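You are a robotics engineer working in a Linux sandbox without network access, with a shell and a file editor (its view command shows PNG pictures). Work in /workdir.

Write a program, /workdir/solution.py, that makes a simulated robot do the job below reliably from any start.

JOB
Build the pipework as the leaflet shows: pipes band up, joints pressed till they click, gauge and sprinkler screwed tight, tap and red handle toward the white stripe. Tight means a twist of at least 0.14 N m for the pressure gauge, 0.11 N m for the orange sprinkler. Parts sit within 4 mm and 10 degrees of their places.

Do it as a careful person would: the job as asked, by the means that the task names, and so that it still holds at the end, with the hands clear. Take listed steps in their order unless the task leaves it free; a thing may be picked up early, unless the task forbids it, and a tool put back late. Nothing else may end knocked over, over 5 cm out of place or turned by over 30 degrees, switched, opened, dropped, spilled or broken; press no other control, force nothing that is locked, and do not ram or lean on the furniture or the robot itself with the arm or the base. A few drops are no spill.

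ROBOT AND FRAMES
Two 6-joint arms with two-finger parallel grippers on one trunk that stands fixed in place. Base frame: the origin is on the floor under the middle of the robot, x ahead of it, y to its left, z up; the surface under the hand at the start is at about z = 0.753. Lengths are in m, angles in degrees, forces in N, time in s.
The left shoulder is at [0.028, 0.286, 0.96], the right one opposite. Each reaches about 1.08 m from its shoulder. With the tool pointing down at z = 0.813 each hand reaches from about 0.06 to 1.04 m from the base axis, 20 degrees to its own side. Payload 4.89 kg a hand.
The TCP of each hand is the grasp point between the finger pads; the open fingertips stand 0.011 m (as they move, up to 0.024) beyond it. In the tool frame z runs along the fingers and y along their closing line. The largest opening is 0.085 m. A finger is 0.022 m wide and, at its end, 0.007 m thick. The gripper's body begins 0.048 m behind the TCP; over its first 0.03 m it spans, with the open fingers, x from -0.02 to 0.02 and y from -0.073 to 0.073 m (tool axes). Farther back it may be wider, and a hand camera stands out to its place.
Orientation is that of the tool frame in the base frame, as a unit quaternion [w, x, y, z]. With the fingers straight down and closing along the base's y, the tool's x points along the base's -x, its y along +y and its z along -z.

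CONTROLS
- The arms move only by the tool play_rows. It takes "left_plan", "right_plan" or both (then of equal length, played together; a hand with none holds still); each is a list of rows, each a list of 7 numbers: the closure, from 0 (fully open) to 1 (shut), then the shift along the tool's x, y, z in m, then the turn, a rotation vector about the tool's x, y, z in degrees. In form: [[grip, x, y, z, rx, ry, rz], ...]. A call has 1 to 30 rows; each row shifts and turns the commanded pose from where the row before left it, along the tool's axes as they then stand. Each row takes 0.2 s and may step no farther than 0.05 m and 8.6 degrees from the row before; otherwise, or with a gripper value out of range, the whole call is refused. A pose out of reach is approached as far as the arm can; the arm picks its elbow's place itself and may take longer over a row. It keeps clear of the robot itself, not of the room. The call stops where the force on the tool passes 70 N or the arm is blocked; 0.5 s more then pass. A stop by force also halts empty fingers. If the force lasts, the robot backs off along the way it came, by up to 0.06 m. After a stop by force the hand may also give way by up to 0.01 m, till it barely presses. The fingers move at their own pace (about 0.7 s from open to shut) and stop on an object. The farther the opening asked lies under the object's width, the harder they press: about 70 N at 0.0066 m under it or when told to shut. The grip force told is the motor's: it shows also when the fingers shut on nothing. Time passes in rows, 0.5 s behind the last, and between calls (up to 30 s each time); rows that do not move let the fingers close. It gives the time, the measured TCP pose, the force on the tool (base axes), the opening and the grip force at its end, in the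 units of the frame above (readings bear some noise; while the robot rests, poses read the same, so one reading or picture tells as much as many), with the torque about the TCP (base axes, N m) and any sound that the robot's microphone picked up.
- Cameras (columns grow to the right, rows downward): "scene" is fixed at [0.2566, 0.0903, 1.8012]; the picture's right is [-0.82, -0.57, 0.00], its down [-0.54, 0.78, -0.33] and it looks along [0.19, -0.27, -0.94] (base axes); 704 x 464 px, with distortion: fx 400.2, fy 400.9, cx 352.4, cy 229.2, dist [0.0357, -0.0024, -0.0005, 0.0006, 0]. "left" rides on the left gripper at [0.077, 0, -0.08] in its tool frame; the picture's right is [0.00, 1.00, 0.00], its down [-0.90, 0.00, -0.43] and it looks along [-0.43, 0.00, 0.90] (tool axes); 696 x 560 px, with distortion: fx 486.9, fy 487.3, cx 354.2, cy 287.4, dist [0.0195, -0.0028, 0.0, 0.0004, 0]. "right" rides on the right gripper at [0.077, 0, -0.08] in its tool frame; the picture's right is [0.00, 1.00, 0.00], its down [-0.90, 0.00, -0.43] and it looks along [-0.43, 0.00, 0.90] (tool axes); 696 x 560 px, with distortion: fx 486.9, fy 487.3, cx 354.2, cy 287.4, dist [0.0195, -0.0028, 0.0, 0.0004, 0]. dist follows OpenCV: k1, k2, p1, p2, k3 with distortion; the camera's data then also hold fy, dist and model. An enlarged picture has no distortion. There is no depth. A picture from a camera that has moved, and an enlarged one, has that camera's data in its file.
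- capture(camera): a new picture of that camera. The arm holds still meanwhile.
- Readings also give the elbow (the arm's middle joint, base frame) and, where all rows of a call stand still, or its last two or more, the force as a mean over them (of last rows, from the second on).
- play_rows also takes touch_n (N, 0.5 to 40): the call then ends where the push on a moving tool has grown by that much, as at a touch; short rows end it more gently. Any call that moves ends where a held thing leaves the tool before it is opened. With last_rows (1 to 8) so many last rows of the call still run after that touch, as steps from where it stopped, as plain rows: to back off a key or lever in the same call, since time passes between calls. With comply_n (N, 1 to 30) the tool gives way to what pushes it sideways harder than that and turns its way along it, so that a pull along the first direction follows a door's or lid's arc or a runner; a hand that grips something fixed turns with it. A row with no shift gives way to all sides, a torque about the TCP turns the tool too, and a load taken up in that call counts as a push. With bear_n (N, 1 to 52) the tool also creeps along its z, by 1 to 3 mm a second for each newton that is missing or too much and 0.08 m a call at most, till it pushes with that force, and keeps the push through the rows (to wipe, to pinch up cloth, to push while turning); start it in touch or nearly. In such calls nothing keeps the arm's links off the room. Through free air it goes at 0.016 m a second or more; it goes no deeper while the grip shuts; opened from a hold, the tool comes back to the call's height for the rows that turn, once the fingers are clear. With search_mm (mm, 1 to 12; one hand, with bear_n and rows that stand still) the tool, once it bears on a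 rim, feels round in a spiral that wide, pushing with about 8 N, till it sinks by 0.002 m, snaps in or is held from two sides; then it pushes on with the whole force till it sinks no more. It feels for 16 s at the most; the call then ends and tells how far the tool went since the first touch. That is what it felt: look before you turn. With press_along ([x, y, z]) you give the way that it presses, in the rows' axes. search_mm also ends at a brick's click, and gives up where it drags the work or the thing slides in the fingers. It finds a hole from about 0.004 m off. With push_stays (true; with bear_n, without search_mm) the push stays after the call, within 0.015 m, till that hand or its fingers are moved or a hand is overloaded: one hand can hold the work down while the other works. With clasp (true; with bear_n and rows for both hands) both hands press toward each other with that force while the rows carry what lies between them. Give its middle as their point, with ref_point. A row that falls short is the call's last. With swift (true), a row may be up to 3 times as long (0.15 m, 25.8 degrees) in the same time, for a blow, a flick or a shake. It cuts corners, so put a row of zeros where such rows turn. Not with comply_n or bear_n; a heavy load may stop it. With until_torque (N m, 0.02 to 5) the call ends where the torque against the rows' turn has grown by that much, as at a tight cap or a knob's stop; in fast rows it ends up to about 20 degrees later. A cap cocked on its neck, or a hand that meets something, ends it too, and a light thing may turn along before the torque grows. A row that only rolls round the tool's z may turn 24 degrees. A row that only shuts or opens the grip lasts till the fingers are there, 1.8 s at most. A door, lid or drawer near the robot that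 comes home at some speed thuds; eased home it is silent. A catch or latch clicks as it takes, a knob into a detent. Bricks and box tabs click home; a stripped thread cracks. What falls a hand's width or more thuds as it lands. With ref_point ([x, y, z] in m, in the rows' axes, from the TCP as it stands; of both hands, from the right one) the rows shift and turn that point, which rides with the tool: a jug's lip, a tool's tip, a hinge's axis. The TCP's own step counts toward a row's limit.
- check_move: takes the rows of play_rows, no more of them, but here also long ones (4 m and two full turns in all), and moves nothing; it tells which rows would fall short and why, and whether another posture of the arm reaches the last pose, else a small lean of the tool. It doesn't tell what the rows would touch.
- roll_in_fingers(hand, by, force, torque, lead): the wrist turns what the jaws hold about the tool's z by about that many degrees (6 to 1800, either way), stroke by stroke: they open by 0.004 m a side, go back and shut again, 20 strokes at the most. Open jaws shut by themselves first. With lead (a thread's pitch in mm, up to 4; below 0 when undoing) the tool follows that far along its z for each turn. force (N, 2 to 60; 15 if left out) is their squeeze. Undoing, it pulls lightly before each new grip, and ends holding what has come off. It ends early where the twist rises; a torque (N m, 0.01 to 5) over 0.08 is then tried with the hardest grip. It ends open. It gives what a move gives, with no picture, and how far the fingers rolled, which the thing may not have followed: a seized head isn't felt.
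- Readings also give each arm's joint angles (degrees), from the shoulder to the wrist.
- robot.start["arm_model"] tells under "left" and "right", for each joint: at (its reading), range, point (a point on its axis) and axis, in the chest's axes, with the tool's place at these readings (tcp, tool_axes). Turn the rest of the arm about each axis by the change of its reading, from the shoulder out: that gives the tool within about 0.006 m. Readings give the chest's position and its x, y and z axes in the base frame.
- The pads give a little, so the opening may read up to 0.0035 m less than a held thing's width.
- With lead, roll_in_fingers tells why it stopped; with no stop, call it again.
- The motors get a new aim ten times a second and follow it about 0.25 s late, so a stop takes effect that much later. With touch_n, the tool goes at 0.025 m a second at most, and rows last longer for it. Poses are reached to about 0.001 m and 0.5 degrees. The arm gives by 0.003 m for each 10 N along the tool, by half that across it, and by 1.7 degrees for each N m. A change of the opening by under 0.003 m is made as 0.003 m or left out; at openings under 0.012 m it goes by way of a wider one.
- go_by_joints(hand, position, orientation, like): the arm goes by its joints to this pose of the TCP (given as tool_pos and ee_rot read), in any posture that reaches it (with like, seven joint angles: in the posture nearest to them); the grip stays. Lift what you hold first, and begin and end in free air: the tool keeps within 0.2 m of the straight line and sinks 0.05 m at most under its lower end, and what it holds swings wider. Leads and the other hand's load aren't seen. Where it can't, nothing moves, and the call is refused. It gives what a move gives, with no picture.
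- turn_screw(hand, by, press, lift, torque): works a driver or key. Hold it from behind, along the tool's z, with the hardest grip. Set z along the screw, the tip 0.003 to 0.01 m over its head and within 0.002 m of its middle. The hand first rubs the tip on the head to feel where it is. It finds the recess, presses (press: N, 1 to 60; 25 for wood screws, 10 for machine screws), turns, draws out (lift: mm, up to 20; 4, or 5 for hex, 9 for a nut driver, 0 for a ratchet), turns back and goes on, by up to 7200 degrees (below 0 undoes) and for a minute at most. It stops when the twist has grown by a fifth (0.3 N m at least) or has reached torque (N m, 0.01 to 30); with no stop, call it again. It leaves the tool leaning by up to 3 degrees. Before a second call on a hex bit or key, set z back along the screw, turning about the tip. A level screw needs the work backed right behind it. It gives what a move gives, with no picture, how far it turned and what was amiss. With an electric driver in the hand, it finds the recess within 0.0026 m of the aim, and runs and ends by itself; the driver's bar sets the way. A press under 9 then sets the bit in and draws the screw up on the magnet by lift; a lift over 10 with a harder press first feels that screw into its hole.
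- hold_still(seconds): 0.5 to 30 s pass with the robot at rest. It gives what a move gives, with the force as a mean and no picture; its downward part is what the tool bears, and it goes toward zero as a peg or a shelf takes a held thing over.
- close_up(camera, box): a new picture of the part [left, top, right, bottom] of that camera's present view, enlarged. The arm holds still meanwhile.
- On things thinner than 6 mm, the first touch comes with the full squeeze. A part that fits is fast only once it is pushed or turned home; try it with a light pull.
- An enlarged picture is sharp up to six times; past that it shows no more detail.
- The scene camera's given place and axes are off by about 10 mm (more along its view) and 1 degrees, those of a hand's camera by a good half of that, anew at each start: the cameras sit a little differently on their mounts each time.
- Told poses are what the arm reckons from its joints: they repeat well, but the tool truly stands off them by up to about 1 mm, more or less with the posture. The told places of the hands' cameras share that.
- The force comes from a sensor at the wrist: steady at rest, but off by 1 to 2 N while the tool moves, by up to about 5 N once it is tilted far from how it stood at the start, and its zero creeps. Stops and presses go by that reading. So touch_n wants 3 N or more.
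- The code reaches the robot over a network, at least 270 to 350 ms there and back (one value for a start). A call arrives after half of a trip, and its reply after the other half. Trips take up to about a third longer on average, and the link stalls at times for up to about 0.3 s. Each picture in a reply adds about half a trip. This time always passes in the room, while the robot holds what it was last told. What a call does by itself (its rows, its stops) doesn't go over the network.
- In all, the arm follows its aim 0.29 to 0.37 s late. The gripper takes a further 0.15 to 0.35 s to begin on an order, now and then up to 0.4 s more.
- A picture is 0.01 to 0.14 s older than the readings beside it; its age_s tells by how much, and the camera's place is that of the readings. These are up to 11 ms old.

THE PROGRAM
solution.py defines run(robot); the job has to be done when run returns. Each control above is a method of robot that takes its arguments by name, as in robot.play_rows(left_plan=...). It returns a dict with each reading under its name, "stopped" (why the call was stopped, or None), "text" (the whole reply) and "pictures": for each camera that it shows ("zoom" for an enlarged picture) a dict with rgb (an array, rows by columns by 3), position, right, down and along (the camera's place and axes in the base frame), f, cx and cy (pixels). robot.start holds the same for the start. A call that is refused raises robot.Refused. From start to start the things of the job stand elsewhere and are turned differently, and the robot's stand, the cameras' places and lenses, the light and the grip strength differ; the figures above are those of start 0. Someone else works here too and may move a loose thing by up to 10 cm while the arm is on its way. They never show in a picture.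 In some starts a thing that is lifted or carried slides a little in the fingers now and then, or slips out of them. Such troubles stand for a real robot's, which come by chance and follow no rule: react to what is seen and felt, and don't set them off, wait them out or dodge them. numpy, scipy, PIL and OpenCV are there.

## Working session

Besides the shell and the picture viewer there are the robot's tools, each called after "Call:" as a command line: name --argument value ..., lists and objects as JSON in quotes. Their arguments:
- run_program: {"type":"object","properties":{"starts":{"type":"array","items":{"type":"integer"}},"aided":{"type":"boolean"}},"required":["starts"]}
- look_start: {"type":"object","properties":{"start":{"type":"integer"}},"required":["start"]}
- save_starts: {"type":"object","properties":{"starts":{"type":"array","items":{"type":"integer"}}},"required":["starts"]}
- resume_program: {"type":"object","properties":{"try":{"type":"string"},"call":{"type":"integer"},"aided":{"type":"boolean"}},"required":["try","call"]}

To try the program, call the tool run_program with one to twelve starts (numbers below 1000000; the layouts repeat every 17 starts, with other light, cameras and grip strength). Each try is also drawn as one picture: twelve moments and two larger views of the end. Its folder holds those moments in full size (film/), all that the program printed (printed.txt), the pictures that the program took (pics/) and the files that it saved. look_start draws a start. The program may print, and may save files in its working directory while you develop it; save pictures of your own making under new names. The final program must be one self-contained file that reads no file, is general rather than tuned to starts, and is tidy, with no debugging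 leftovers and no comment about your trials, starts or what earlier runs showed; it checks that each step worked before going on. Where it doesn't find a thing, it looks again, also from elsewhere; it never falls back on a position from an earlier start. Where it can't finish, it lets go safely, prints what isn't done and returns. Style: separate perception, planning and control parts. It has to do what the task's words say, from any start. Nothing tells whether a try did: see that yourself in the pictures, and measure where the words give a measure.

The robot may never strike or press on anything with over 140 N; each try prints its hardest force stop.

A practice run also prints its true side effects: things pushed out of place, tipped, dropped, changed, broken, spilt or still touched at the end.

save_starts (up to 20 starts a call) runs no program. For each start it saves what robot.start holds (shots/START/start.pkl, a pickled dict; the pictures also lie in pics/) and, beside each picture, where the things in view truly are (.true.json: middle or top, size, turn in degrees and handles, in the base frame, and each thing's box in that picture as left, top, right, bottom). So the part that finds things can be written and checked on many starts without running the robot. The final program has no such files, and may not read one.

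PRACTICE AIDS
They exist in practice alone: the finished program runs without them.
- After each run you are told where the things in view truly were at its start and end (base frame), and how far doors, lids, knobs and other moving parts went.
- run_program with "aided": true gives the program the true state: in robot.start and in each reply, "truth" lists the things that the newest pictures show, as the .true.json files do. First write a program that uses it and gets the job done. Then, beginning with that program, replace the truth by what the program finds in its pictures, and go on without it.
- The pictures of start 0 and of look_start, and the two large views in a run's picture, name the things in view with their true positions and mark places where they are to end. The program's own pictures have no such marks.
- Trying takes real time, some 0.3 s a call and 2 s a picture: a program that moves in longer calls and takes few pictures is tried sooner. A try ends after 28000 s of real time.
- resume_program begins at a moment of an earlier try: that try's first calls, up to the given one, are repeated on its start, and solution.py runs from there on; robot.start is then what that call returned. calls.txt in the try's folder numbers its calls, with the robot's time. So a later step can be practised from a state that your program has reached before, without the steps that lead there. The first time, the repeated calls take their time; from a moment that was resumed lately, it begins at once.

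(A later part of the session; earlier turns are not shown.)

```bash
cd /workdir && cat src/50_planning.py
```

```text
# ======================================================================================
# Planning
# ======================================================================================

HOVER = 22 * MM
DRAG = 36 * MM
STROKE = 156


class Terrain:
    """A height map of the things on the table, widened by each of several margins.
    Whatever stays above it can come straight down and go straight up."""

    CELL, CORNER, SIZE = 1.5 * MM, np.array([0.15, -0.9]), (640, 1200)
    MARGINS = (1, 2, 3, 4, 8, 14)

    def __init__(self, things, table):
        heights = np.full(self.SIZE, table, np.float32)
        for thing in things:
            points = apply(thing.pose, thing.shape.hull)
            np.maximum.at(heights.ravel(), self.cells(points), points[:, 2].astype(np.float32))
        heights = cv2.morphologyEx(heights, cv2.MORPH_CLOSE, np.ones((5, 5), np.uint8))
        self.heights, self.layers = heights.ravel(), []
        for width in range(1, self.MARGINS[-1] + 1):
            kernel = cv2.getStructuringElement(cv2.MORPH_CROSS if width % 2 else cv2.MORPH_RECT, (3, 3))
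            heights = cv2.dilate(heights, kernel)
            if width in self.MARGINS:
                self.layers.append(heights.ravel())

    def cells(self, points):
        places = np.clip(((points[..., :2] - self.CORNER) / self.CELL).astype(int), 0, np.array(self.SIZE) - 1)
        return places[..., 0] * self.SIZE[1] + places[..., 1]

    def clearance(self, points):
        """The widest margin by which the points stay off everything; 0 if they do not."""
        cells, clearance = self.cells(points), 0.0
        for margin, layer in zip(self.MARGINS, self.layers):
            if (layer[cells] > points[:, 2] - 1.5 * MM).any():
                break
            clearance = margin * self.CELL
        return clearance

    def lift(self, points):
        """How far the points have to rise to pass well over everything."""
        return (self.layers[-1][self.cells(points)] - points[:, 2]).max() + 20 * MM

    def is_level(self, points, height):
        """Whether the ground under the points lies at that height, with nothing standing close by."""
        cells = self.cells(points)
        return self.heights[cells].min() > height - 3 * MM and self.layers[-2][cells].max() < height + 3 * MM

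    def room(self, spots):
        """The radius of the level ground around each spot."""
        radii = np.arange(2, 52, 4) * MM
        around = spots[:, None, None] + radii[:, None, None] * Lathe.ring(1, 0.2)
        level = (np.abs(self.heights[self.cells(around)] - around[..., 2]) < 3 * MM).all(2)
        return 4 * MM * np.cumprod(level, axis=1).sum(1)


@dataclass
class Grasp:
    """A way to hold a part."""

    part: Part
    hold: np.ndarray  # the part's pose in the tool frame
    width: float
    opening: float  # wide enough to come down around the part and to leave it
    merit: float

    @property
    def slant(self):
        """The angle between the hand and the part's axis; 0 for a grasp from its top."""
        return angle_between(self.hold[:3, 2], -Z)

    def tool(self, pose):
        """Where the tool is when the part is at a pose."""
        return pose @ inverse(self.hold)


def plumb(thing):
    """The pose of a thing that stands, rid of a slight lean."""
    if angle_between(thing.axis, Z) > 5:
        return thing.pose
    return shift(thing.middle) @ swing(thing.axis, Z) @ shift(-thing.middle) @ thing.pose


def jaw_frames(part, thing):
    """Tool frames, set between the fingertips, from which a part might be pinched; each with a merit."""
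    tilt = angle_between(thing.axis, Z)
    if tilt < 35:
        for spin in range(0, 360, 15) if part.shape.round else (90, -90, 65, -65, 115, -115):
            merit = 0 if part.shape.round else -2 * (abs(spin) != 90) - 3 * (spin < 0)
            for higher, pitch in ((0, 0), (4, 0), (1, 14), (1, -14), (6, 32), (6, -32)):
                jaws = thing.pose @ place(0, 0, part.tip_height + higher) @ pointing_down(spin, pitch)
                yield jaws, merit - higher / 2 - min(abs(pitch), 16) / 4
        return
    slender = part.shape.round and part.shape.height > 0.05
    bites = {6: 0.3, 3: 0.2, 0: 0.1, -3: 0} if slender else {6: 0.3, 3: -2.4, 11: 0.5, 15: 0.7}
    for (rank, waist), toward, lean, pitch, flip, (bite, merit) in itertools.product(
            enumerate(apply(thing.pose, np.array(part.waists) * MM)),
            heading(thing.pose[:3, 0]) + np.arange(0, 360, 45) if tilt > 155 else [heading(thing.axis)],
            (0, -12, 12), (0, -20, 20, 30, 35, 40, 50, 55, 60, 65), (0, 180), bites.items()):
        if bite * np.cos(np.radians(pitch)) + 11 * abs(np.sin(np.radians(pitch))) > 2.9 + slender:
            rotation = turn(thing.axis, lean) @ pointing_down(toward, pitch) @ turn(Z, flip)
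            yield shift(waist) @ rotation @ place(0, 0, bite), merit - abs(lean) / 6 - rank
    if part.shape.round and not slender and abs(tilt - 90) < 25:
        down = unit(thing.axis * thing.axis[2] - Z)
        lengthwise = frame(np.c_[np.cross(thing.axis, down), thing.axis, down], thing.middle)
        for pitch, flip, bite in itertools.product((0, -20, 20, -40, 40), (0, 180), (11, 8, 5)):
            yield lengthwise @ turn(Y, pitch) @ turn(Z, flip) @ place(0, 0, bite), bite / 3 - 5


def between_pads(thing, jaws):
    points = apply(inverse(jaws) @ thing.pose, thing.shape.hull)
    return points[(np.abs(points[:, 0]) < 11 * MM) & (points[:, 2] < 0) & (points[:, 2] > -0.037)]


def pinch(thing, jaws):
    """The tool pose that centres the jaws on a thing, the width that they close to, and the
    opening with which they just pass it on their way down. None if it offers no hold there."""
    spans = [between_pads(thing, raised(jaws, height))[:, 1] for height in (0, 0.012, 0.024)]
    if len(spans[0]) < 10 or not 10 * MM < np.ptp(spans[0]) < 0.06:
        return None
    middle, width = (spans[0].max() + spans[0].min()) / 2, np.ptp(spans[0])
    passing = 2 * np.abs(np.concatenate(spans) - middle).max()
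    return jaws @ shift([0, middle, -fingertip_reach(width)]), width, passing


def skewness(thing, jaws):
    """How far the places where the two pads touch a thing are from facing each other."""
    points = between_pads(thing, jaws)
    one, other = (points[np.abs(points[:, 1] - end) < 0.4 * MM, ::2] for end in np.percentile(points[:, 1], (0, 100)))
    return np.linalg.norm(one[:, None] - other, axis=2).min()


def within(bounds, points, margin):
    return all((points @ normal).max() + margin < point @ normal for point, normal in bounds)


def parking(linkage, bounds):
    """A tucked-in pose of an arm, swung as far outward as the room allows."""
    for angle in range(32, -5, -4):
        spot = apply(turn(Z, np.sign(linkage.root[1]) * angle), [0.3, linkage.offset, 0.24])
        pose = linkage.pose(linkage.root + spot, -Z, 0)
        if within(bounds, linkage.chain(pose)[4:], ARM_RADIUS + 0.02):
            break
    return pose


class Planner:
    """Chooses poses and paths for one arm among the things as they are now known."""

    UNDERSIDE = ARM_RADIUS * np.r_[[-Z], unit(Lathe.ring(1, 0.8) - Z), Lathe.ring(1, 0.8)]

    def __init__(self, world, linkage, partner, start, without=None):
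        self.world, self.linkage, self.partner, self.start = world, linkage, partner, start
        self.terrain = Terrain(world.others(without), world.table)
        parked = parking(partner, world.bounds)
        self.parked = np.r_[partner.chain(parked), apply(parked, np.outer((0, -0.08, -0.16), Z))][:, None]

    def body(self, pose, riders):
        """Points around the arm and those that ride with the tool; None where the arm may not go."""
        chain = self.linkage.chain(pose)
        if chain is None:
            return None
        riders = apply(pose, riders)
        if (not within(self.world.bounds, chain, ARM_RADIUS) or not within(self.world.bounds, riders, 0)
                or np.linalg.norm(self.parked - np.r_[chain, riders[::150]], axis=2).min() < 2 * ARM_RADIUS):
            return None
        return np.r_[riders, (chain[:, None] + self.UNDERSIDE).reshape(-1, 3)]

    def clearance(self, pose, opening):
        body = self.body(pose, hand_hull(round(opening / MM)))
        return 0.0 if body is None else self.terrain.clearance(body)

    def turning_room(self, pose, opening, stroke):
        """The least clearance while the hand turns through a stroke about its own axis."""
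        if self.linkage.roll(pose) + stroke > ROLL_LIMIT - 8:
            return 0.0
        return min(self.clearance(pose @ turn(Z, angle), opening) for angle in range(0, stroke + 1, 26))

    def effort(self, pose):
        """A small penalty for a long way to a pose, and for one near the wrist's limit."""
        roll = self.linkage.roll(pose)
        return abs(roll - self.linkage.roll(self.start)) / 200 + max(0.0, abs(roll) - 150) / 8

    def route(self, goal, riders):
        """Corners of a path to a goal: up as far as needed, across, and down."""
        def leg(start, end):
            poses = self.linkage.between(start, end, np.linspace(0, 1, 25))
            bodies = [self.body(pose, riders) for pose in poses]
            lifts = [(pose[2, 3], self.terrain.lift(apply(pose, riders) if body is None else body))
                     for pose, body in zip(poses, bodies)]
            cruise = max(map(sum, lifts)) if any(lift > 0 for _, lift in lifts) else 0
            corners = [raised(pose, cruise - pose[2, 3]) for pose in (start, end) if pose[2, 3] < cruise - MM]
            return corners + [end], sum(body is None for body in bodies)

        def detour(share):
            middle = (self.start[:3, 3] + goal[:3, 3]) / 2
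            position = middle + share * (np.array([0.55, 0, self.world.table + 0.3]) - middle)
            via = self.linkage.pose(position, -Z, (self.linkage.roll(self.start) + self.linkage.roll(goal)) / 2)
            return [first + second for first, second in zip(leg(self.start, via), leg(via, goal))]

        corners, faults = leg(self.start, goal)
        if faults:
            corners, faults = min([(corners, faults), detour(0.3), detour(0.7)], key=lambda path: path[1])
        return corners

    def viewpoints(self, target, distance, count, pitches=(5, -8), name=None):
        """Poses that show a target from directions well apart, in an order that spares the wrist."""
        options = []
        for farther, pitch, yaw in itertools.product((1, 1.25, 1.55), pitches, range(0, 360, 20)):
            pose = looking_at(target, farther * distance, yaw, pitch)
            body, eye = self.body(pose, hand_hull(85)), apply(pose, CAMERA_PLACE)
            if body is not None and self.terrain.lift(body) < 0:
                hidden = name and any(other.hides(target[None], eye)[0] for other in self.world.others(name))
                options.append((pose, eye - target, 25 * farther + 40 * bool(hidden) + 12 * self.effort(pose)
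                                + 10 * pitches.index(pitch)))
        chosen = []
        while options and len(chosen) < count:
            merits = [min([50] + [angle_between(line, other) for _, other, _ in chosen]) - cost
                      for _, line, cost in options]
            chosen.append(options.pop(int(np.argmax(merits))))
        poses = sorted((pose for pose, _, _ in chosen), key=self.linkage.roll)
        return poses[::-1] if poses and self.effort(poses[-1]) < self.effort(poses[0]) else poses

    def grasps(self, part, thing, slants=(0, 180), least_merit=-9):
        """The ways in which the hand can take a part that rests somewhere, best first."""
        thing, grasps = thing.at(plumb(thing)), []
        for jaws, merit in jaw_frames(part, thing):
            slant = angle_between(jaws[:3, 2], -thing.axis)
            if merit < least_merit or not slants[0] <= slant <= slants[1] or self.linkage.chain(jaws) is None:
                continue
            pose, width, passing = pinch(thing, jaws) or (None, 0, 0)
            if pose is None or (slant < 1 and abs((inverse(jaws) @ pose)[1, 3]) > MM):
                continue
            options = []
            for opening in np.minimum(passing + np.array([14, 9, 5]) * MM, FULL_OPENING):
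                stretch = fingertip_reach(width) - fingertip_reach(opening)
                clearance = self.clearance(pose @ shift(stretch * Z), opening)
                options.append((min(clearance, (opening - passing) / 2), opening))
                if clearance >= (opening - passing) / 2:
                    break
            clearance, opening = max(options)
            if clearance > 0 and self.clearance(pose, width) > 0:
                merit += clearance / MM - self.effort(pose) - angle_between(pose[:3, 2], -Z) / 60
                merit -= 0 if part.shape.round else skewness(thing, jaws) / (2 * MM)
                grasps.append(Grasp(part, inverse(pose) @ thing.pose, width, opening, merit))
        return sorted(grasps, key=lambda grasp: -grasp.merit)

    def mounting(self, grasp):
        """The turn about its seat with which a held part is best built in, or None."""
        part, options = grasp.part, []
        if grasp.slant > (10 if part.twist else 24):
            return None
        for spin in range(0, 360, 15) if part.shape.round else [0]:
            goal = self.world.seat(part) @ turn(Z, spin)
            if self.linkage.chain(raised(grasp.tool(goal), part.depth * MM + HOVER)) is not None:
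                clearance = self.turning_room(grasp.tool(goal), grasp.width + 12 * MM, STROKE if part.twist else 0)
                if clearance > 0:
                    options.append((min(clearance / MM, 12) / 3 - self.effort(grasp.tool(goal)), spin))
        return turn(Z, max(options)[1]) if options else None

    def square_on(self, pose, height, opening, stroke=0):
        """A tool pose on a part's axis, with the fingertips at a height on it and room to turn by a stroke."""
        def merit(tool):
            clearance = self.turning_room(tool, opening + 10 * MM, stroke)
            return min(clearance / MM, 12) / 3 - self.effort(tool) if clearance > 0 else -np.inf
        tools = [pose @ shift((height + fingertip_reach(opening)) * Z) @ pointing_down(spin)
                 for spin in range(0, 360, 15)]
        best = max(tools, key=merit)
        return best if merit(best) > -np.inf else None

    def free_spots(self):
        """Level places on the fittings board and on the table between the boards, the roomy ones first."""
        board, pipes = (self.world[name].pose for name in ("fittings board", "pipe board"))
        row = shift((board[:3, 3] + pipes[:3, 3]) / 2) @ turn(Z, heading(board[:3, 3] - pipes[:3, 3]))
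        spots = np.r_[apply(board, grid(DECKS["fittings board"] * Z, 0.1, 0.01)),
                      apply(row, grid(np.zeros(3), (gap(board, pipes)[0] / 2, 0.11), 0.015))]
        rooms, chosen = self.terrain.room(spots), []
        for k in np.argsort(-rooms, kind="stable"):
            if rooms[k] > 0.026 and (np.linalg.norm(spots[chosen] - spots[k], axis=1) > 0.025).all():
                chosen.append(k)
        chosen.sort(key=lambda k: 0.08 * np.linalg.norm(spots[k] - self.start[:3, 3]) - min(rooms[k], 0.044))
        return spots[chosen]

    def placings(self, grasp, rotation, spots, spare):
        """Poses on the spots at which a held part, turned so, can be let go, with or without room to spare."""
        shape = grasp.part.shape
        turned = rotation @ shift(-shape.middle)
        resting = raised(turned, -apply(turned, shape.points)[:, 2].min())
        for spot in spots:
            poses = [shift(spot) @ turn(Z, spin) @ resting for spin in range(0, 360, 20)]
            for pose in sorted(poses, key=lambda pose: self.effort(grasp.tool(pose))):
                if self.terrain.is_level(apply(pose, shape.points), spot[2]) and all(
                        self.clearance(grasp.tool(turn_about(spot, Z, angle) @ pose), grasp.opening) > spare * 5 * MM
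                        for angle in ((0, -8, 8) if spare else (0,))):
                    yield pose

    def standing(self, grasp, spare=True):
        """Where a held part can be stood upright, or None. One that is held from above has to go
        where an arm that reaches its seat can take it."""
        part, spots = grasp.part, self.free_spots
        if apply(grasp.tool(np.eye(4)), hand_hull(round(grasp.width / MM)))[:, 2].min() < spare * 1.5 * MM:
            return None
        if grasp.slant < 24:
            above = (part.shape.height + 2 * HOVER) * Z
            able = [arm for arm in (self.linkage, self.partner) if arm.reaches(self.world.seat(part)[:3, 3] + above)]
            spots = [spot for spot in spots if any(arm.reaches(spot + above) for arm in able)]
        return next(self.placings(grasp, turn(X, part.lean), spots, spare), None)

    def laying(self, grasp, spare=True):
        """Where a held part can be laid, or None; with room to spare, it is easy to stand up from there."""
        approach = flat(grasp.hold[2, :3])
        if np.linalg.norm(approach) < 0.3:
            return None
        down = unit(approach) + np.tan(np.radians(grasp.part.droop)) * Z
        tried = [spot for name, spot in self.world.laid if name == grasp.part.name]
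        spots = [spot for spot in self.free_spots if all(np.linalg.norm(flat(spot - old)) > 0.03 for old in tried)]
        for pose in itertools.islice(self.placings(grasp, swing(down, -Z), spots, spare), 80):
            if not spare or self.righting_grasp(grasp.part, grasp.part.at(pose), least_merit=0):
                return pose
        return None

    def staging(self, grasp):
        """Where to put down a held part that cannot be built in as it is held, or None."""
        for spare, find in ((True, self.standing), (False, self.standing), (True, self.laying), (False, self.laying)):
            pose = find(grasp, spare)
            if pose is not None:
                return pose
        return self.unloading(grasp)

    def unloading(self, grasp):
        """Where a held part can be let go just as it hangs from an upright hand, or None."""
        riders = np.r_[hand_hull(round(grasp.width / MM)) + 3 * MM * Z, apply(grasp.hold, grasp.part.shape.hull)]
        for spot, yaw in itertools.product(self.free_spots, range(0, 360, 30)):
            tool = shift(spot + riders[:, 2].max() * Z) @ pointing_down(yaw)
            if (self.terrain.is_level(apply(tool @ grasp.hold, grasp.part.shape.points), spot[2])
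                    and self.clearance(tool, grasp.opening) > 0):
                return tool @ grasp.hold
        return None

    def righting_grasp(self, part, thing, least_merit=-9):
        """A grasp with which a part that lies can be stood up, or None."""
        return next((grasp for grasp in self.grasps(part, thing, (25, 68), least_merit)[:12]
                     if grasp.merit > least_merit + 3 and self.standing(grasp) is not None), None)

    def direct_grasp(self, part):
        """A grasp with which a part can be built in at once, or None."""
        hopeless = set()
        for grasp in self.grasps(part, self.world[part.name], (0, 15)):
            kind = tuple(np.round(grasp.hold[:3, 2 * part.shape.round:3], 2).ravel())
            if kind not in hopeless and self.mounting(grasp) is not None:
                return grasp
            hopeless.add(kind)
        return None

    def staging_grasp(self, part):
        """A grasp with which a part can be put down again in a handier way, or None."""
        thing = self.world[part.name]
        grasps = self.grasps(part, thing)
        if angle_between(thing.axis, Z) < 35:
            return next((grasp for grasp in grasps[:6] if self.standing(grasp) is not None), None)
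        righting = self.righting_grasp(part, thing)
        for grasp in [grasp for grasp in grasps if 30 < grasp.slant < 152][:6]:
            if righting and righting.merit > min(2.5, grasp.merit - 1.5):
                break
            if self.laying(grasp) is not None:
                return grasp
        return righting

    def ways_out(self, part):
        """The directions in which a hemmed-in part can slide, the most promising first."""
        thing, options = self.world[part.name], []
        upper = thing.points[thing.points[:, 2] > thing.points[:, 2].min() + 4 * MM]
        ends = [self.world[name].middle for name in ("pipe board", "fittings board")]
        for angle in range(0, 360, 30):
            way = turn(Z, heading(thing.axis) + angle)[:3, 0]
            swept = np.concatenate([upper + share * DRAG * way for share in (0.3, 0.6, 1)])
            if all(other.distance(swept).min() > -3 * MM for other in self.world.others(part.name)):
                goal = thing.middle + DRAG * way
                crowding = self.terrain.heights[self.terrain.cells(grid(goal, 0.06, 4 * MM))] - thing.middle[2]
                astray = abs(np.cross(unit(ends[1] - ends[0]), goal - ends[0])[2])
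                options.append((np.maximum(crowding, -0.02).mean() + 0.1 * max(0, astray - 0.1), way))
        return [way for _, way in sorted(options, key=lambda option: option[0])]

    def dragging(self, part):
        """Where shut fingertips come down, behind or on a hemmed-in part, and which way they move it; or None."""
        thing, unmoved = self.world[part.name], Planner(self.world, self.linkage, self.partner, self.start)
        points, pads = thing.points, np.concatenate([pad.corners() for pad in pad_solids(0)])
        middle = points[np.linalg.norm(flat(points - thing.middle), axis=1) < 12 * MM]
        top, foot = middle[middle[:, 2].argmax()], np.r_[thing.middle[:2], points[:, 2].min()]
        for way, behind, pitch, yaw in itertools.product(
                self.ways_out(part), (True, False), (0, 20, -20, 35, -35, -50), range(0, 360, 45)):
            tool = pointing_down(heading(way) + yaw, pitch)
            corners = apply(tool, pads)
            tip = corners[corners[:, 2] < corners[:, 2].min() + MM]
            rear = ((points - foot) @ way).min() - np.ptp(tip @ way) / 2 - 4 * MM
            tool[:3, 3] = (foot + rear * way + 5 * MM * Z if behind else top - 4 * MM * (way + Z)) - tip.mean(0)
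            if (all(self.clearance(shift(share * DRAG * way) @ tool, 0) > 0 for share in (0, 0.3, 0.6, 1))
                    and unmoved.clearance(tool if behind else raised(tool, 12 * MM), 0) > 0):
                return tool, way
        return None
```

```bash
cd /workdir && export OMP_NUM_THREADS=1; (timeout 550 python3 t5.py > /tmp/t5.txt 2>&1 &) ; timeout 550 python3 t7.py 20 valve tap 2>&1 | tail -30; tail -25 /tmp/t5.txt | cut -c1-250
```

```text
valve moves 35 drags 0 80s FAIL
tap moves 22 drags 2 32s FAIL 12:t89DDLO
```

```bash
cd /workdir && sleep 120; tail -25 /tmp/t5.txt | cut -c1-250; pgrep -af t5.py
```

```text
7437 timeout 550 python3 t5.py
```

Call:
run_program --starts '[221,222,223,224,225,226,227,228,229,230,231,237]' --aided true

```text
start 221: the program ran to its end; ended at 971 s after 376 calls; force stops 0; side effects: none; picture: runs/023_start221/film.png
truly, at the start (base frame, m): pipe header middle [0.599, -0.173, 0.784], turned -141.0 degrees; red-banded pipe middle [0.549, 0.084, 0.804], turned -84.0 degrees; white stop valve middle [0.646, -0.379, 0.797], turned -91.0 degrees; yellow-banded pipe middle [0.535, 0.223, 0.794], turned -84.0 degrees; elbow tap middle [0.613, -0.513, 0.817], turned -92.0 degrees; blue-banded pipe middle [0.648, 0.094, 0.799], turned -84.0 degrees; threaded socket middle [0.45, -0.38, 0.775], turned 96.0 degrees; pressure gauge middle [0.576, -0.377, 0.784], turned -91.0 degrees; green-banded pipe middle [0.634, 0.233, 0.819], turned -84.0 degrees; white reducer middle [0.417, -0.409, 0.766], turned 98.0 degrees; thin riser pipe middle [0.641, 0.164, 0.801], turned -84.0 degrees; orange sprinkler middle [0.506, -0.54, 0.782], turned 158.0 degrees; black-banded pipe middle [0.542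, 0.153, 0.811], turned -84.0 degrees; pipe end cap middle [0.501, -0.375, 0.777], turned -91.0 degrees; fittings board middle [0.579, -0.447, 0.778], turned -91.0 degrees; pipe board middle [0.592, 0.159, 0.766], turned -84.0 degrees
truly, at the end (base frame, m): pipe header middle [0.594, -0.176, 0.784], turned -141.0 degrees; red-banded pipe middle [0.681, -0.104, 0.838], turned -96.0 degrees; white stop valve middle [0.675, -0.097, 0.89], turned -141.0 degrees; yellow-banded pipe middle [0.681, -0.105, 0.933], turned -111.0 degrees; elbow tap middle [0.65, -0.067, 0.98], turned -141.0 degrees; blue-banded pipe middle [0.623, -0.152, 0.833], turned -96.0 degrees; threaded socket middle [0.623, -0.152, 0.869], turned 98.0 degrees; pressure gauge middle [0.623, -0.152, 0.896], turned 7.0 degrees; green-banded pipe middle [0.565, -0.2, 0.853], turned -126.0 degrees; white reducer middle [0.565, -0.2, 0.912], turned 58.0 degrees; thin riser pipe middle [0.565, -0.2, 0.953], turned -110.0 degrees; orange sprinkler middle [0.565, -0.2, 0.998], turned -172.0 degrees; black-banded pipe middle [0.507, -0.247, 0.845], turned -110.0 degrees; pipe end cap middle [0.507, -0.247, 0.888], turned -81.0 degrees
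truly, parts that move: brown mailer front wall turns from 90 (shut) to 0 (open) degrees: 0 at the start, 0 to 0 on the way, 0 at the end
The pipework is built.

start 222: the program ran to its end; ended at 1024 s after 399 calls; force stops 0; side effects: none; picture: runs/023_start222/film.png
truly, at the start (base frame, m): pipe header middle [0.665, 0.102, 0.778], turned -87.0 degrees; red-banded pipe middle [0.491, 0.332, 0.798], turned -91.0 degrees; white stop valve middle [0.792, -0.094, 0.791], turned -75.0 degrees; yellow-banded pipe middle [0.493, 0.472, 0.788], turned -91.0 degrees; elbow tap middle [0.798, -0.232, 0.811], turned -75.0 degrees; blue-banded pipe middle [0.591, 0.33, 0.793], turned -91.0 degrees; threaded socket middle [0.763, -0.185, 0.773], turned 180.0 degrees; pressure gauge middle [0.724, -0.112, 0.778], turned -75.0 degrees; green-banded pipe middle [0.593, 0.47, 0.813], turned -91.0 degrees; white reducer middle [0.716, -0.277, 0.771], turned 25.0 degrees; thin riser pipe middle [0.592, 0.4, 0.795], turned -91.0 degrees; orange sprinkler middle [0.602, -0.287, 0.761], turned -76.0 degrees; black-banded pipe middle [0.492, 0.402, 0.805], turned -91.0 degrees; pipe end cap middle [0.652, -0.131, 0.771], turned -75.0 degrees; pipe board middle [0.542, 0.401, 0.76], turned -91.0 degrees; fittings board middle [0.747, -0.179, 0.772], turned -75.0 degrees
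truly, at the end (base frame, m): pipe header middle [0.665, 0.102, 0.778], turned -87.0 degrees; red-banded pipe middle [0.659, 0.214, 0.832], turned -103.0 degrees; white stop valve middle [0.65, 0.214, 0.885], turned -88.0 degrees; yellow-banded pipe middle [0.659, 0.214, 0.928], turned -118.0 degrees; elbow tap middle [0.61, 0.212, 0.974], turned -87.0 degrees; blue-banded pipe middle [0.663, 0.139, 0.827], turned -103.0 degrees; threaded socket middle [0.663, 0.139, 0.863], turned 48.0 degrees; pressure gauge middle [0.663, 0.139, 0.89], turned 98.0 degrees; green-banded pipe middle [0.666, 0.064, 0.847], turned -124.0 degrees; white reducer middle [0.666, 0.064, 0.906], turned 168.0 degrees; thin riser pipe middle [0.666, 0.064, 0.947], turned -121.0 degrees; orange sprinkler middle [0.666, 0.064, 0.992], turned 42.0 degrees; black-banded pipe middle [0.67, -0.011, 0.839], turned -132.0 degrees; pipe end cap middle [0.67, -0.011, 0.882], turned -72.0 degrees
The pipework is built.

start 223: the program ran to its end; ended at 1016 s after 388 calls; force stops 0; side effects: none; picture: runs/023_start223/film.png
truly, at the start (base frame, m): pipe header middle [0.482, 0.054, 0.787], turned 78.0 degrees; red-banded pipe middle [0.455, 0.28, 0.807], turned -65.0 degrees; white stop valve middle [0.611, -0.171, 0.8], turned -82.0 degrees; yellow-banded pipe middle [0.394, 0.407, 0.797], turned -65.0 degrees; elbow tap middle [0.6, -0.308, 0.821], turned -82.0 degrees; blue-banded pipe middle [0.545, 0.323, 0.802], turned -65.0 degrees; threaded socket middle [0.63, -0.239, 0.786], turned -82.0 degrees; pressure gauge middle [0.541, -0.18, 0.787], turned -82.0 degrees; green-banded pipe middle [0.485, 0.45, 0.822], turned -65.0 degrees; white reducer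 middle [0.496, -0.244, 0.78], turned 165.0 degrees; thin riser pipe middle [0.515, 0.386, 0.804], turned -65.0 degrees; orange sprinkler middle [0.501, -0.349, 0.785], turned 157.0 degrees; black-banded pipe middle [0.424, 0.343, 0.814], turned -65.0 degrees; pipe end cap middle [0.467, -0.19, 0.78], turned -82.0 degrees; fittings board middle [0.555, -0.249, 0.781], turned -82.0 degrees; pipework leaflet middle [0.824, 0.103, 0.888], turned -74.0 degrees
truly, at the end (base frame, m): pipe header middle [0.481, 0.054, 0.787], turned 78.0 degrees; red-banded pipe middle [0.457, -0.056, 0.841], turned -102.0 degrees; white stop valve middle [0.466, -0.058, 0.894], turned 78.0 degrees; yellow-banded pipe middle [0.457, -0.057, 0.937], turned -117.0 degrees; elbow tap middle [0.504, -0.067, 0.984], turned 78.0 degrees; blue-banded pipe middle [0.473, 0.017, 0.836], turned -102.0 degrees; threaded socket middle [0.473, 0.017, 0.872], turned -65.0 degrees; pressure gauge middle [0.473, 0.017, 0.899], turned -50.0 degrees; green-banded pipe middle [0.489, 0.09, 0.856], turned -103.0 degrees; white reducer middle [0.489, 0.09, 0.915], turned 157.0 degrees; thin riser pipe middle [0.489, 0.09, 0.957], turned -88.0 degrees; orange sprinkler middle [0.489, 0.09, 1.001], turned -12.0 degrees; black-banded pipe middle [0.505, 0.163, 0.848], turned -87.0 degrees; pipe end cap middle [0.505, 0.163, 0.891], turned -57.0 degrees
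Trying afresh: the reducer is not where it was.
The pipework is built.

start 224: the program ran to its end; ended at 976 s after 377 calls; force stops 0; side effects: none; picture: runs/023_start224/film.png
truly, at the start (base frame, m): pipe header middle [0.521, -0.052, 0.773], turned 119.0 degrees; red-banded pipe middle [0.494, 0.168, 0.793], turned -90.0 degrees; white stop valve middle [0.605, -0.295, 0.786], turned -95.0 degrees; yellow-banded pipe middle [0.494, 0.308, 0.783], turned -90.0 degrees; elbow tap middle [0.565, -0.427, 0.807], turned -95.0 degrees; blue-banded pipe middle [0.594, 0.168, 0.788], turned -90.0 degrees; threaded socket middle [0.599, -0.362, 0.768], turned 9.0 degrees; pressure gauge middle [0.535, -0.289, 0.773], turned -95.0 degrees; green-banded pipe middle [0.594, 0.308, 0.808], turned -90.0 degrees; white reducer middle [0.34, -0.323, 0.756], turned 81.0 degrees; thin riser pipe middle [0.594, 0.238, 0.79], turned -90.0 degrees; orange sprinkler middle [0.444, -0.421, 0.771], turned 5.0 degrees; black-banded pipe middle [0.494, 0.238, 0.8], turned -90.0 degrees; pipe end cap middle [0.46, -0.283, 0.766], turned -95.0 degrees; pipe board middle [0.544, 0.238, 0.755], turned -90.0 degrees; fittings board middle [0.534, -0.359, 0.767], turned -95.0 degrees
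truly, at the end (base frame, m): pipe header middle [0.522, -0.052, 0.773], turned 119.0 degrees; red-banded pipe middle [0.577, -0.15, 0.827], turned -105.0 degrees; white stop valve middle [0.585, -0.145, 0.88], turned 119.0 degrees; yellow-banded pipe middle [0.577, -0.15, 0.923], turned -136.0 degrees; elbow tap middle [0.62, -0.126, 0.969], turned 119.0 degrees; blue-banded pipe middle [0.54, -0.084, 0.822], turned -121.0 degrees; threaded socket middle [0.54, -0.084, 0.858], turned 83.0 degrees; pressure gauge middle [0.54, -0.084, 0.885], turned -55.0 degrees; green-banded pipe middle [0.503, -0.019, 0.842], turned -121.0 degrees; white reducer middle [0.503, -0.019, 0.901], turned 1.0 degrees; thin riser pipe middle [0.503, -0.019, 0.943], turned -121.0 degrees; orange sprinkler middle [0.503, -0.019, 0.987], turned 56.0 degrees; black-banded pipe middle [0.467, 0.046, 0.834], turned -91.0 degrees; pipe end cap middle [0.467, 0.046, 0.877], turned -60.0 degrees
The pipework is built.

start 225: the program ran to its end; ended at 923 s after 342 calls; force stops 0; side effects: none; picture: runs/023_start225/film.png
truly, at the start (base frame, m): pipe header middle [0.621, -0.085, 0.786], turned 50.0 degrees; red-banded pipe middle [0.57, 0.151, 0.805], turned -90.0 degrees; white stop valve middle [0.707, -0.322, 0.798], turned -95.0 degrees; yellow-banded pipe middle [0.57, 0.291, 0.795], turned -90.0 degrees; elbow tap middle [0.667, -0.454, 0.819], turned -95.0 degrees; blue-banded pipe middle [0.67, 0.151, 0.8], turned -90.0 degrees; threaded socket middle [0.54, -0.47, 0.781], turned -151.0 degrees; pressure gauge middle [0.637, -0.316, 0.786], turned -95.0 degrees; green-banded pipe middle [0.67, 0.291, 0.82], turned -90.0 degrees; white reducer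 middle [0.454, -0.408, 0.768], turned -163.0 degrees; thin riser pipe middle [0.67, 0.221, 0.803], turned -90.0 degrees; orange sprinkler middle [0.503, -0.33, 0.772], turned -108.0 degrees; black-banded pipe middle [0.57, 0.221, 0.813], turned -90.0 degrees; pipe end cap middle [0.563, -0.31, 0.778], turned -95.0 degrees; pipe board middle [0.62, 0.221, 0.768], turned -90.0 degrees; fittings board middle [0.637, -0.386, 0.779], turned -95.0 degrees
truly, at the end (base frame, m): pipe header middle [0.618, -0.085, 0.786], turned 48.0 degrees; red-banded pipe middle [0.543, -0.168, 0.839], turned -117.0 degrees; white stop valve middle [0.55, -0.175, 0.892], turned 48.0 degrees; yellow-banded pipe middle [0.543, -0.168, 0.936], turned -132.0 degrees; elbow tap middle [0.579, -0.201, 0.982], turned 48.0 degrees; blue-banded pipe middle [0.593, -0.113, 0.834], turned -117.0 degrees; threaded socket middle [0.593, -0.113, 0.871], turned 3.0 degrees; pressure gauge middle [0.593, -0.113, 0.897], turned -66.0 degrees; green-banded pipe middle [0.643, -0.057, 0.854], turned -117.0 degrees; white reducer middle [0.643, -0.057, 0.914], turned -143.0 degrees; thin riser pipe middle [0.643, -0.057, 0.955], turned -117.0 degrees; orange sprinkler middle [0.643, -0.057, 1.0], turned -84.0 degrees; black-banded pipe middle [0.694, -0.001, 0.847], turned -102.0 degrees; pipe end cap middle [0.694, -0.001, 0.89], turned -72.0 degrees
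truly, parts that move: brown mailer front wall turns from 90 (shut) to 0 (open) degrees: 0 at the start, 0 to 0 on the way, 0 at the end
The pipework is built.

start 226: the program ran to its end; ended at 1035 s after 398 calls; force stops 0; side effects: none; picture: runs/023_start226/film.png
truly, at the start (base frame, m): pipe header middle [0.598, 0.061, 0.79], turned 95.0 degrees; red-banded pipe middle [0.618, 0.3, 0.809], turned -71.0 degrees; white stop valve middle [0.759, -0.157, 0.802], turned -89.0 degrees; yellow-banded pipe middle [0.573, 0.432, 0.799], turned -71.0 degrees; elbow tap middle [0.732, -0.293, 0.823], turned -89.0 degrees; blue-banded pipe middle [0.713, 0.332, 0.804], turned -71.0 degrees; threaded socket middle [0.779, -0.235, 0.784], turned 79.0 degrees; pressure gauge middle [0.689, -0.159, 0.789], turned -89.0 degrees; green-banded pipe middle [0.668, 0.464, 0.824], turned -71.0 degrees; white reducer middle [0.588, -0.225, 0.783], turned -176.0 degrees; thin riser pipe middle [0.691, 0.398, 0.807], turned -71.0 degrees; orange sprinkler middle [0.635, -0.269, 0.787], turned -76.0 degrees; black-banded pipe middle [0.596, 0.366, 0.817], turned -71.0 degrees; pipe end cap middle [0.614, -0.16, 0.782], turned -89.0 degrees; pipe board middle [0.643, 0.382, 0.772], turned -71.0 degrees; fittings board middle [0.695, -0.229, 0.783], turned -89.0 degrees
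truly, at the end (base frame, m): pipe header middle [0.598, 0.061, 0.79], turned 95.0 degrees; red-banded pipe middle [0.609, -0.051, 0.843], turned -100.0 degrees; white stop valve middle [0.618, -0.05, 0.896], turned 95.0 degrees; yellow-banded pipe middle [0.609, -0.051, 0.939], turned -115.0 degrees; elbow tap middle [0.657, -0.046, 0.986], turned 95.0 degrees; blue-banded pipe middle [0.602, 0.024, 0.838], turned -100.0 degrees; threaded socket middle [0.602, 0.024, 0.874], turned -172.0 degrees; pressure gauge middle [0.602, 0.024, 0.901], turned -64.0 degrees; green-banded pipe middle [0.595, 0.098, 0.858], turned -100.0 degrees; white reducer middle [0.595, 0.098, 0.917], turned 79.0 degrees; thin riser pipe middle [0.595, 0.098, 0.959], turned -100.0 degrees; orange sprinkler middle [0.595, 0.098, 1.004], turned -49.0 degrees; black-banded pipe middle [0.588, 0.173, 0.851], turned -85.0 degrees; pipe end cap middle [0.588, 0.173, 0.893], turned -70.0 degrees
The pipework is built.

start 227: the program ran to its end; ended at 949 s after 348 calls; force stops 0; side effects: none; picture: runs/023_start227/film.png
truly, at the start (base frame, m): pipe header middle [0.699, -0.097, 0.786], turned -33.0 degrees; red-banded pipe middle [0.609, 0.164, 0.805], turned -83.0 degrees; white stop valve middle [0.767, -0.317, 0.798], turned -87.0 degrees; yellow-banded pipe middle [0.593, 0.303, 0.795], turned -83.0 degrees; elbow tap middle [0.744, -0.454, 0.819], turned -87.0 degrees; blue-banded pipe middle [0.708, 0.176, 0.8], turned -83.0 degrees; threaded socket middle [0.78, -0.387, 0.784], turned -87.0 degrees; pressure gauge middle [0.697, -0.321, 0.786], turned -87.0 degrees; green-banded pipe middle [0.693, 0.315, 0.82], turned -83.0 degrees; white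 reducer middle [0.645, -0.496, 0.779], turned 127.0 degrees; thin riser pipe middle [0.7, 0.245, 0.803], turned -83.0 degrees; orange sprinkler middle [0.569, -0.433, 0.772], turned -171.0 degrees; black-banded pipe middle [0.601, 0.234, 0.813], turned -83.0 degrees; pipe end cap middle [0.622, -0.324, 0.778], turned -87.0 degrees; pipe board middle [0.651, 0.24, 0.768], turned -83.0 degrees; fittings board middle [0.705, -0.39, 0.779], turned -87.0 degrees
truly, at the end (base frame, m): pipe header middle [0.7, -0.098, 0.786], turned -34.0 degrees; white stop valve middle [0.601, -0.043, 0.893], turned -36.0 degrees; elbow tap middle [0.579, -0.076, 0.982], turned -34.0 degrees; pressure gauge middle [0.669, -0.077, 0.897], turned -61.0 degrees; green-banded pipe middle [0.731, -0.119, 0.855], turned -109.0 degrees; white reducer middle [0.731, -0.119, 0.914], turned 56.0 degrees; thin riser pipe middle [0.731, -0.119, 0.955], turned -108.0 degrees; orange sprinkler middle [0.731, -0.119, 1.0], turned -142.0 degrees; black-banded pipe middle [0.794, -0.16, 0.847], turned -94.0 degrees; pipe end cap middle [0.794, -0.16, 0.89], turned -78.0 degrees
The pipework is built.

start 228: the program ran to its end; ended at 960 s after 365 calls; force stops 0; side effects: none; picture: runs/023_start228/film.png
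truly, at the start (base frame, m): pipe header middle [0.667, -0.063, 0.778], turned 142.0 degrees; red-banded pipe middle [0.591, 0.187, 0.798], turned -75.0 degrees; white stop valve middle [0.782, -0.25, 0.791], turned -83.0 degrees; yellow-banded pipe middle [0.554, 0.322, 0.788], turned -75.0 degrees; elbow tap middle [0.769, -0.388, 0.812], turned -83.0 degrees; blue-banded pipe middle [0.688, 0.213, 0.793], turned -75.0 degrees; threaded socket middle [0.8, -0.319, 0.777], turned -83.0 degrees; pressure gauge middle [0.712, -0.259, 0.778], turned -83.0 degrees; green-banded pipe middle [0.651, 0.348, 0.813], turned -75.0 degrees; white reducer middle [0.578, -0.403, 0.761], turned -51.0 degrees; thin riser pipe middle [0.669, 0.281, 0.795], turned -75.0 degrees; orange sprinkler middle [0.583, -0.306, 0.769], turned 15.0 degrees; black-banded pipe middle [0.573, 0.254, 0.805], turned -75.0 degrees; pipe end cap middle [0.638, -0.267, 0.771], turned -83.0 degrees; pipe board middle [0.621, 0.267, 0.76], turned -75.0 degrees; fittings board middle [0.726, -0.328, 0.772], turned -83.0 degrees
truly, at the end (base frame, m): pipe header middle [0.667, -0.063, 0.778], turned 143.0 degrees; red-banded pipe middle [0.757, -0.131, 0.832], turned -98.0 degrees; white stop valve middle [0.762, -0.124, 0.885], turned 143.0 degrees; yellow-banded pipe middle [0.756, -0.132, 0.928], turned 7.0 degrees; elbow tap middle [0.786, -0.093, 0.975], turned 143.0 degrees; blue-banded pipe middle [0.697, -0.086, 0.827], turned -97.0 degrees; threaded socket middle [0.697, -0.086, 0.863], turned -61.0 degrees; pressure gauge middle [0.697, -0.086, 0.89], turned 18.0 degrees; green-banded pipe middle [0.637, -0.041, 0.847], turned -112.0 degrees; white reducer middle [0.637, -0.041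, 0.906], turned -98.0 degrees; thin riser pipe middle [0.637, -0.041, 0.948], turned -97.0 degrees; orange sprinkler middle [0.637, -0.041, 0.992], turned -167.0 degrees; black-banded pipe middle [0.577, 0.005, 0.839], turned -97.0 degrees; pipe end cap middle [0.577, 0.005, 0.882], turned -52.0 degrees
The pipework is built.

start 229: the program ran to its end; ended at 1099 s after 436 calls; force stops 0; side effects: none; picture: runs/023_start229/film.png
truly, at the start (base frame, m): pipe header middle [0.678, -0.198, 0.774], turned -46.0 degrees; red-banded pipe middle [0.62, 0.065, 0.793], turned -119.0 degrees; white stop valve middle [0.722, -0.429, 0.786], turned -104.0 degrees; yellow-banded pipe middle [0.687, 0.188, 0.783], turned -119.0 degrees; elbow tap middle [0.66, -0.552, 0.807], turned -104.0 degrees; blue-banded pipe middle [0.708, 0.018, 0.788], turned -119.0 degrees; threaded socket middle [0.721, -0.487, 0.769], turned 97.0 degrees; pressure gauge middle [0.653, -0.411, 0.774], turned -104.0 degrees; green-banded pipe middle [0.775, 0.141, 0.808], turned -119.0 degrees; white reducer middle [0.658, -0.489, 0.767], turned -123.0 degrees; thin riser pipe middle [0.741, 0.079, 0.791], turned -119.0 degrees; orange sprinkler middle [0.557, -0.496, 0.771], turned -125.0 degrees; black-banded pipe middle [0.653, 0.127, 0.801], turned -119.0 degrees; pipe end cap middle [0.581, -0.393, 0.766], turned -104.0 degrees; fittings board middle [0.641, -0.481, 0.767], turned -104.0 degrees; pipe board middle [0.697, 0.103, 0.756], turned -119.0 degrees
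truly, at the end (base frame, m): pipe header middle [0.678, -0.198, 0.774], turned -46.0 degrees; red-banded pipe middle [0.6, -0.116, 0.828], turned -136.0 degrees; white stop valve middle [0.593, -0.123, 0.881], turned -47.0 degrees; elbow tap middle [0.565, -0.15, 0.97], turned -46.0 degrees; blue-banded pipe middle [0.652, -0.17, 0.823], turned -137.0 degrees; threaded socket middle [0.652, -0.17, 0.859], turned 58.0 degrees; pressure gauge middle [0.652, -0.17, 0.885], turned -85.0 degrees; green-banded pipe middle [0.704, -0.225, 0.843], turned 148.0 degrees; white reducer middle [0.704, -0.225, 0.902], turned 46.0 degrees; thin riser pipe middle [0.704, -0.225, 0.943], turned -136.0 degrees; orange sprinkler middle [0.704, -0.225, 0.988], turned 48.0 degrees; black-banded pipe middle [0.755, -0.279, 0.835], turned -151.0 degrees; pipe end cap middle [0.755, -0.279, 0.878], turned -92.0 degrees
The pipework is built.

start 230: the program ran to its end; ended at 975 s after 373 calls; force stops 0; side effects: none; picture: runs/023_start230/film.png
truly, at the start (base frame, m): pipe header middle [0.571, 0.139, 0.778], turned -61.0 degrees; red-banded pipe middle [0.452, 0.392, 0.798], turned -75.0 degrees; white stop valve middle [0.701, -0.063, 0.791], turned -78.0 degrees; yellow-banded pipe middle [0.416, 0.527, 0.788], turned -75.0 degrees; elbow tap middle [0.702, -0.201, 0.811], turned -78.0 degrees; blue-banded pipe middle [0.549, 0.417, 0.793], turned -75.0 degrees; threaded socket middle [0.708, -0.128, 0.773], turned -29.0 degrees; pressure gauge middle [0.633, -0.078, 0.778], turned -78.0 degrees; green-banded pipe middle [0.513, 0.553, 0.813], turned -75.0 degrees; white reducer middle [0.597, -0.16, 0.771], turned 45.0 degrees; thin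 riser pipe middle [0.531, 0.485, 0.795], turned -75.0 degrees; orange sprinkler middle [0.555, -0.246, 0.776], turned 101.0 degrees; black-banded pipe middle [0.434, 0.459, 0.805], turned -75.0 degrees; pipe end cap middle [0.559, -0.094, 0.771], turned -78.0 degrees; pipe board middle [0.483, 0.472, 0.76], turned -75.0 degrees; fittings board middle [0.653, -0.145, 0.771], turned -78.0 degrees
truly, at the end (base frame, m): pipe header middle [0.571, 0.14, 0.778], turned -64.0 degrees; red-banded pipe middle [0.521, 0.241, 0.832], turned -94.0 degrees; white stop valve middle [0.513, 0.237, 0.884], turned -64.0 degrees; yellow-banded pipe middle [0.521, 0.241, 0.928], turned -121.0 degrees; elbow tap middle [0.477, 0.22, 0.974], turned -64.0 degrees; blue-banded pipe middle [0.554, 0.174, 0.827], turned -109.0 degrees; threaded socket middle [0.554, 0.174, 0.863], turned 57.0 degrees; pressure gauge middle [0.554, 0.174, 0.889], turned -73.0 degrees; green-banded pipe middle [0.587, 0.106, 0.847], turned -124.0 degrees; white reducer middle [0.587, 0.106, 0.906], turned 86.0 degrees; thin riser pipe middle [0.587, 0.106, 0.947], turned -124.0 degrees; orange sprinkler middle [0.587, 0.106, 0.992], turned 129.0 degrees; black-banded pipe middle [0.62, 0.039, 0.839], turned -157.0 degrees; pipe end cap middle [0.62, 0.039, 0.882], turned -79.0 degrees
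The pipework is built.

start 231: the program ran to its end; ended at 949 s after 362 calls; force stops 0; side effects: none; picture: runs/023_start231/film.png
truly, at the start (base frame, m): pipe header middle [0.583, 0.145, 0.776], turned 176.0 degrees; red-banded pipe middle [0.432, 0.321, 0.795], turned -78.0 degrees; white stop valve middle [0.664, -0.066, 0.788], turned -78.0 degrees; yellow-banded pipe middle [0.403, 0.458, 0.785], turned -78.0 degrees; elbow tap middle [0.663, -0.204, 0.809], turned -78.0 degrees; blue-banded pipe middle [0.53, 0.342, 0.79], turned -78.0 degrees; threaded socket middle [0.676, -0.12, 0.77], turned -173.0 degrees; pressure gauge middle [0.596, -0.08, 0.775], turned -78.0 degrees; green-banded pipe middle [0.501, 0.479, 0.81], turned -78.0 degrees; white reducer middle [0.622, -0.271, 0.765], turned -2.0 degrees; thin riser pipe middle [0.516, 0.41, 0.793], turned -78.0 degrees; orange sprinkler middle [0.487, -0.218, 0.762], turned 44.0 degrees; black-banded pipe middle [0.418, 0.39, 0.803], turned -78.0 degrees; pipe end cap middle [0.522, -0.095, 0.768], turned -78.0 degrees; fittings board middle [0.615, -0.148, 0.769], turned -78.0 degrees; pipe board middle [0.467, 0.4, 0.758], turned -78.0 degrees
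truly, at the end (base frame, m): pipe header middle [0.583, 0.145, 0.776], turned 175.0 degrees; red-banded pipe middle [0.695, 0.136, 0.829], turned -95.0 degrees; white stop valve middle [0.696, 0.146, 0.882], turned 175.0 degrees; yellow-banded pipe middle [0.695, 0.136, 0.925], turned -124.0 degrees; elbow tap middle [0.699, 0.184, 0.972], turned 175.0 degrees; blue-banded pipe middle [0.62, 0.142, 0.824], turned -95.0 degrees; threaded socket middle [0.62, 0.142, 0.86], turned 85.0 degrees; pressure gauge middle [0.62, 0.142, 0.887], turned -69.0 degrees; green-banded pipe middle [0.545, 0.148, 0.844], turned -125.0 degrees; white reducer middle [0.545, 0.148, 0.903], turned 82.0 degrees; thin riser pipe middle [0.545, 0.148, 0.945], turned -110.0 degrees; orange sprinkler middle [0.545, 0.148, 0.99], turned 78.0 degrees; black-banded pipe middle [0.471, 0.155, 0.837], turned -110.0 degrees; pipe end cap middle [0.471, 0.155, 0.879], turned -50.0 degrees
The pipework is built.

start 237: the program ran to its end; ended at 1087 s after 408 calls; force stops 0; side effects: none; picture: runs/023_start237/film.png
truly, at the start (base frame, m): pipe header middle [0.646, 0.101, 0.78], turned -138.0 degrees; red-banded pipe middle [0.506, 0.333, 0.8], turned -94.0 degrees; white stop valve middle [0.721, -0.161, 0.793], turned -86.0 degrees; yellow-banded pipe middle [0.515, 0.473, 0.79], turned -94.0 degrees; elbow tap middle [0.702, -0.298, 0.813], turned -86.0 degrees; blue-banded pipe middle [0.606, 0.326, 0.795], turned -94.0 degrees; threaded socket middle [0.522, -0.206, 0.764], turned 10.0 degrees; pressure gauge middle [0.651, -0.166, 0.78], turned -86.0 degrees; green-banded pipe middle [0.615, 0.466, 0.815], turned -94.0 degrees; white reducer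 middle [0.503, -0.325, 0.763], turned 176.0 degrees; thin riser pipe middle [0.611, 0.396, 0.797], turned -94.0 degrees; orange sprinkler middle [0.662, -0.227, 0.778], turned 150.0 degrees; black-banded pipe middle [0.511, 0.403, 0.807], turned -94.0 degrees; pipe end cap middle [0.576, -0.172, 0.773], turned -86.0 degrees; pipe board middle [0.561, 0.4, 0.762], turned -94.0 degrees; fittings board middle [0.661, -0.236, 0.773], turned -86.0 degrees
truly, at the end (base frame, m): pipe header middle [0.646, 0.101, 0.78], turned -138.0 degrees; red-banded pipe middle [0.729, 0.177, 0.834], turned -108.0 degrees; white stop valve middle [0.722, 0.184, 0.887], turned -139.0 degrees; yellow-banded pipe middle [0.729, 0.176, 0.93], turned -124.0 degrees; elbow tap middle [0.696, 0.212, 0.976], turned -138.0 degrees; blue-banded pipe middle [0.674, 0.126, 0.829], turned -108.0 degrees; threaded socket middle [0.674, 0.126, 0.865], turned -30.0 degrees; pressure gauge middle [0.674, 0.126, 0.891], turned -57.0 degrees; green-banded pipe middle [0.618, 0.075, 0.849], turned -137.0 degrees; white reducer middle [0.618, 0.075, 0.908], turned 166.0 degrees; thin riser pipe middle [0.618, 0.075, 0.949], turned -123.0 degrees; orange sprinkler middle [0.618, 0.075, 0.994], turned -68.0 degrees; black-banded pipe middle [0.563, 0.025, 0.841], turned -138.0 degrees; pipe end cap middle [0.563, 0.025, 0.884], turned -63.0 degrees
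The pipework is built.
```

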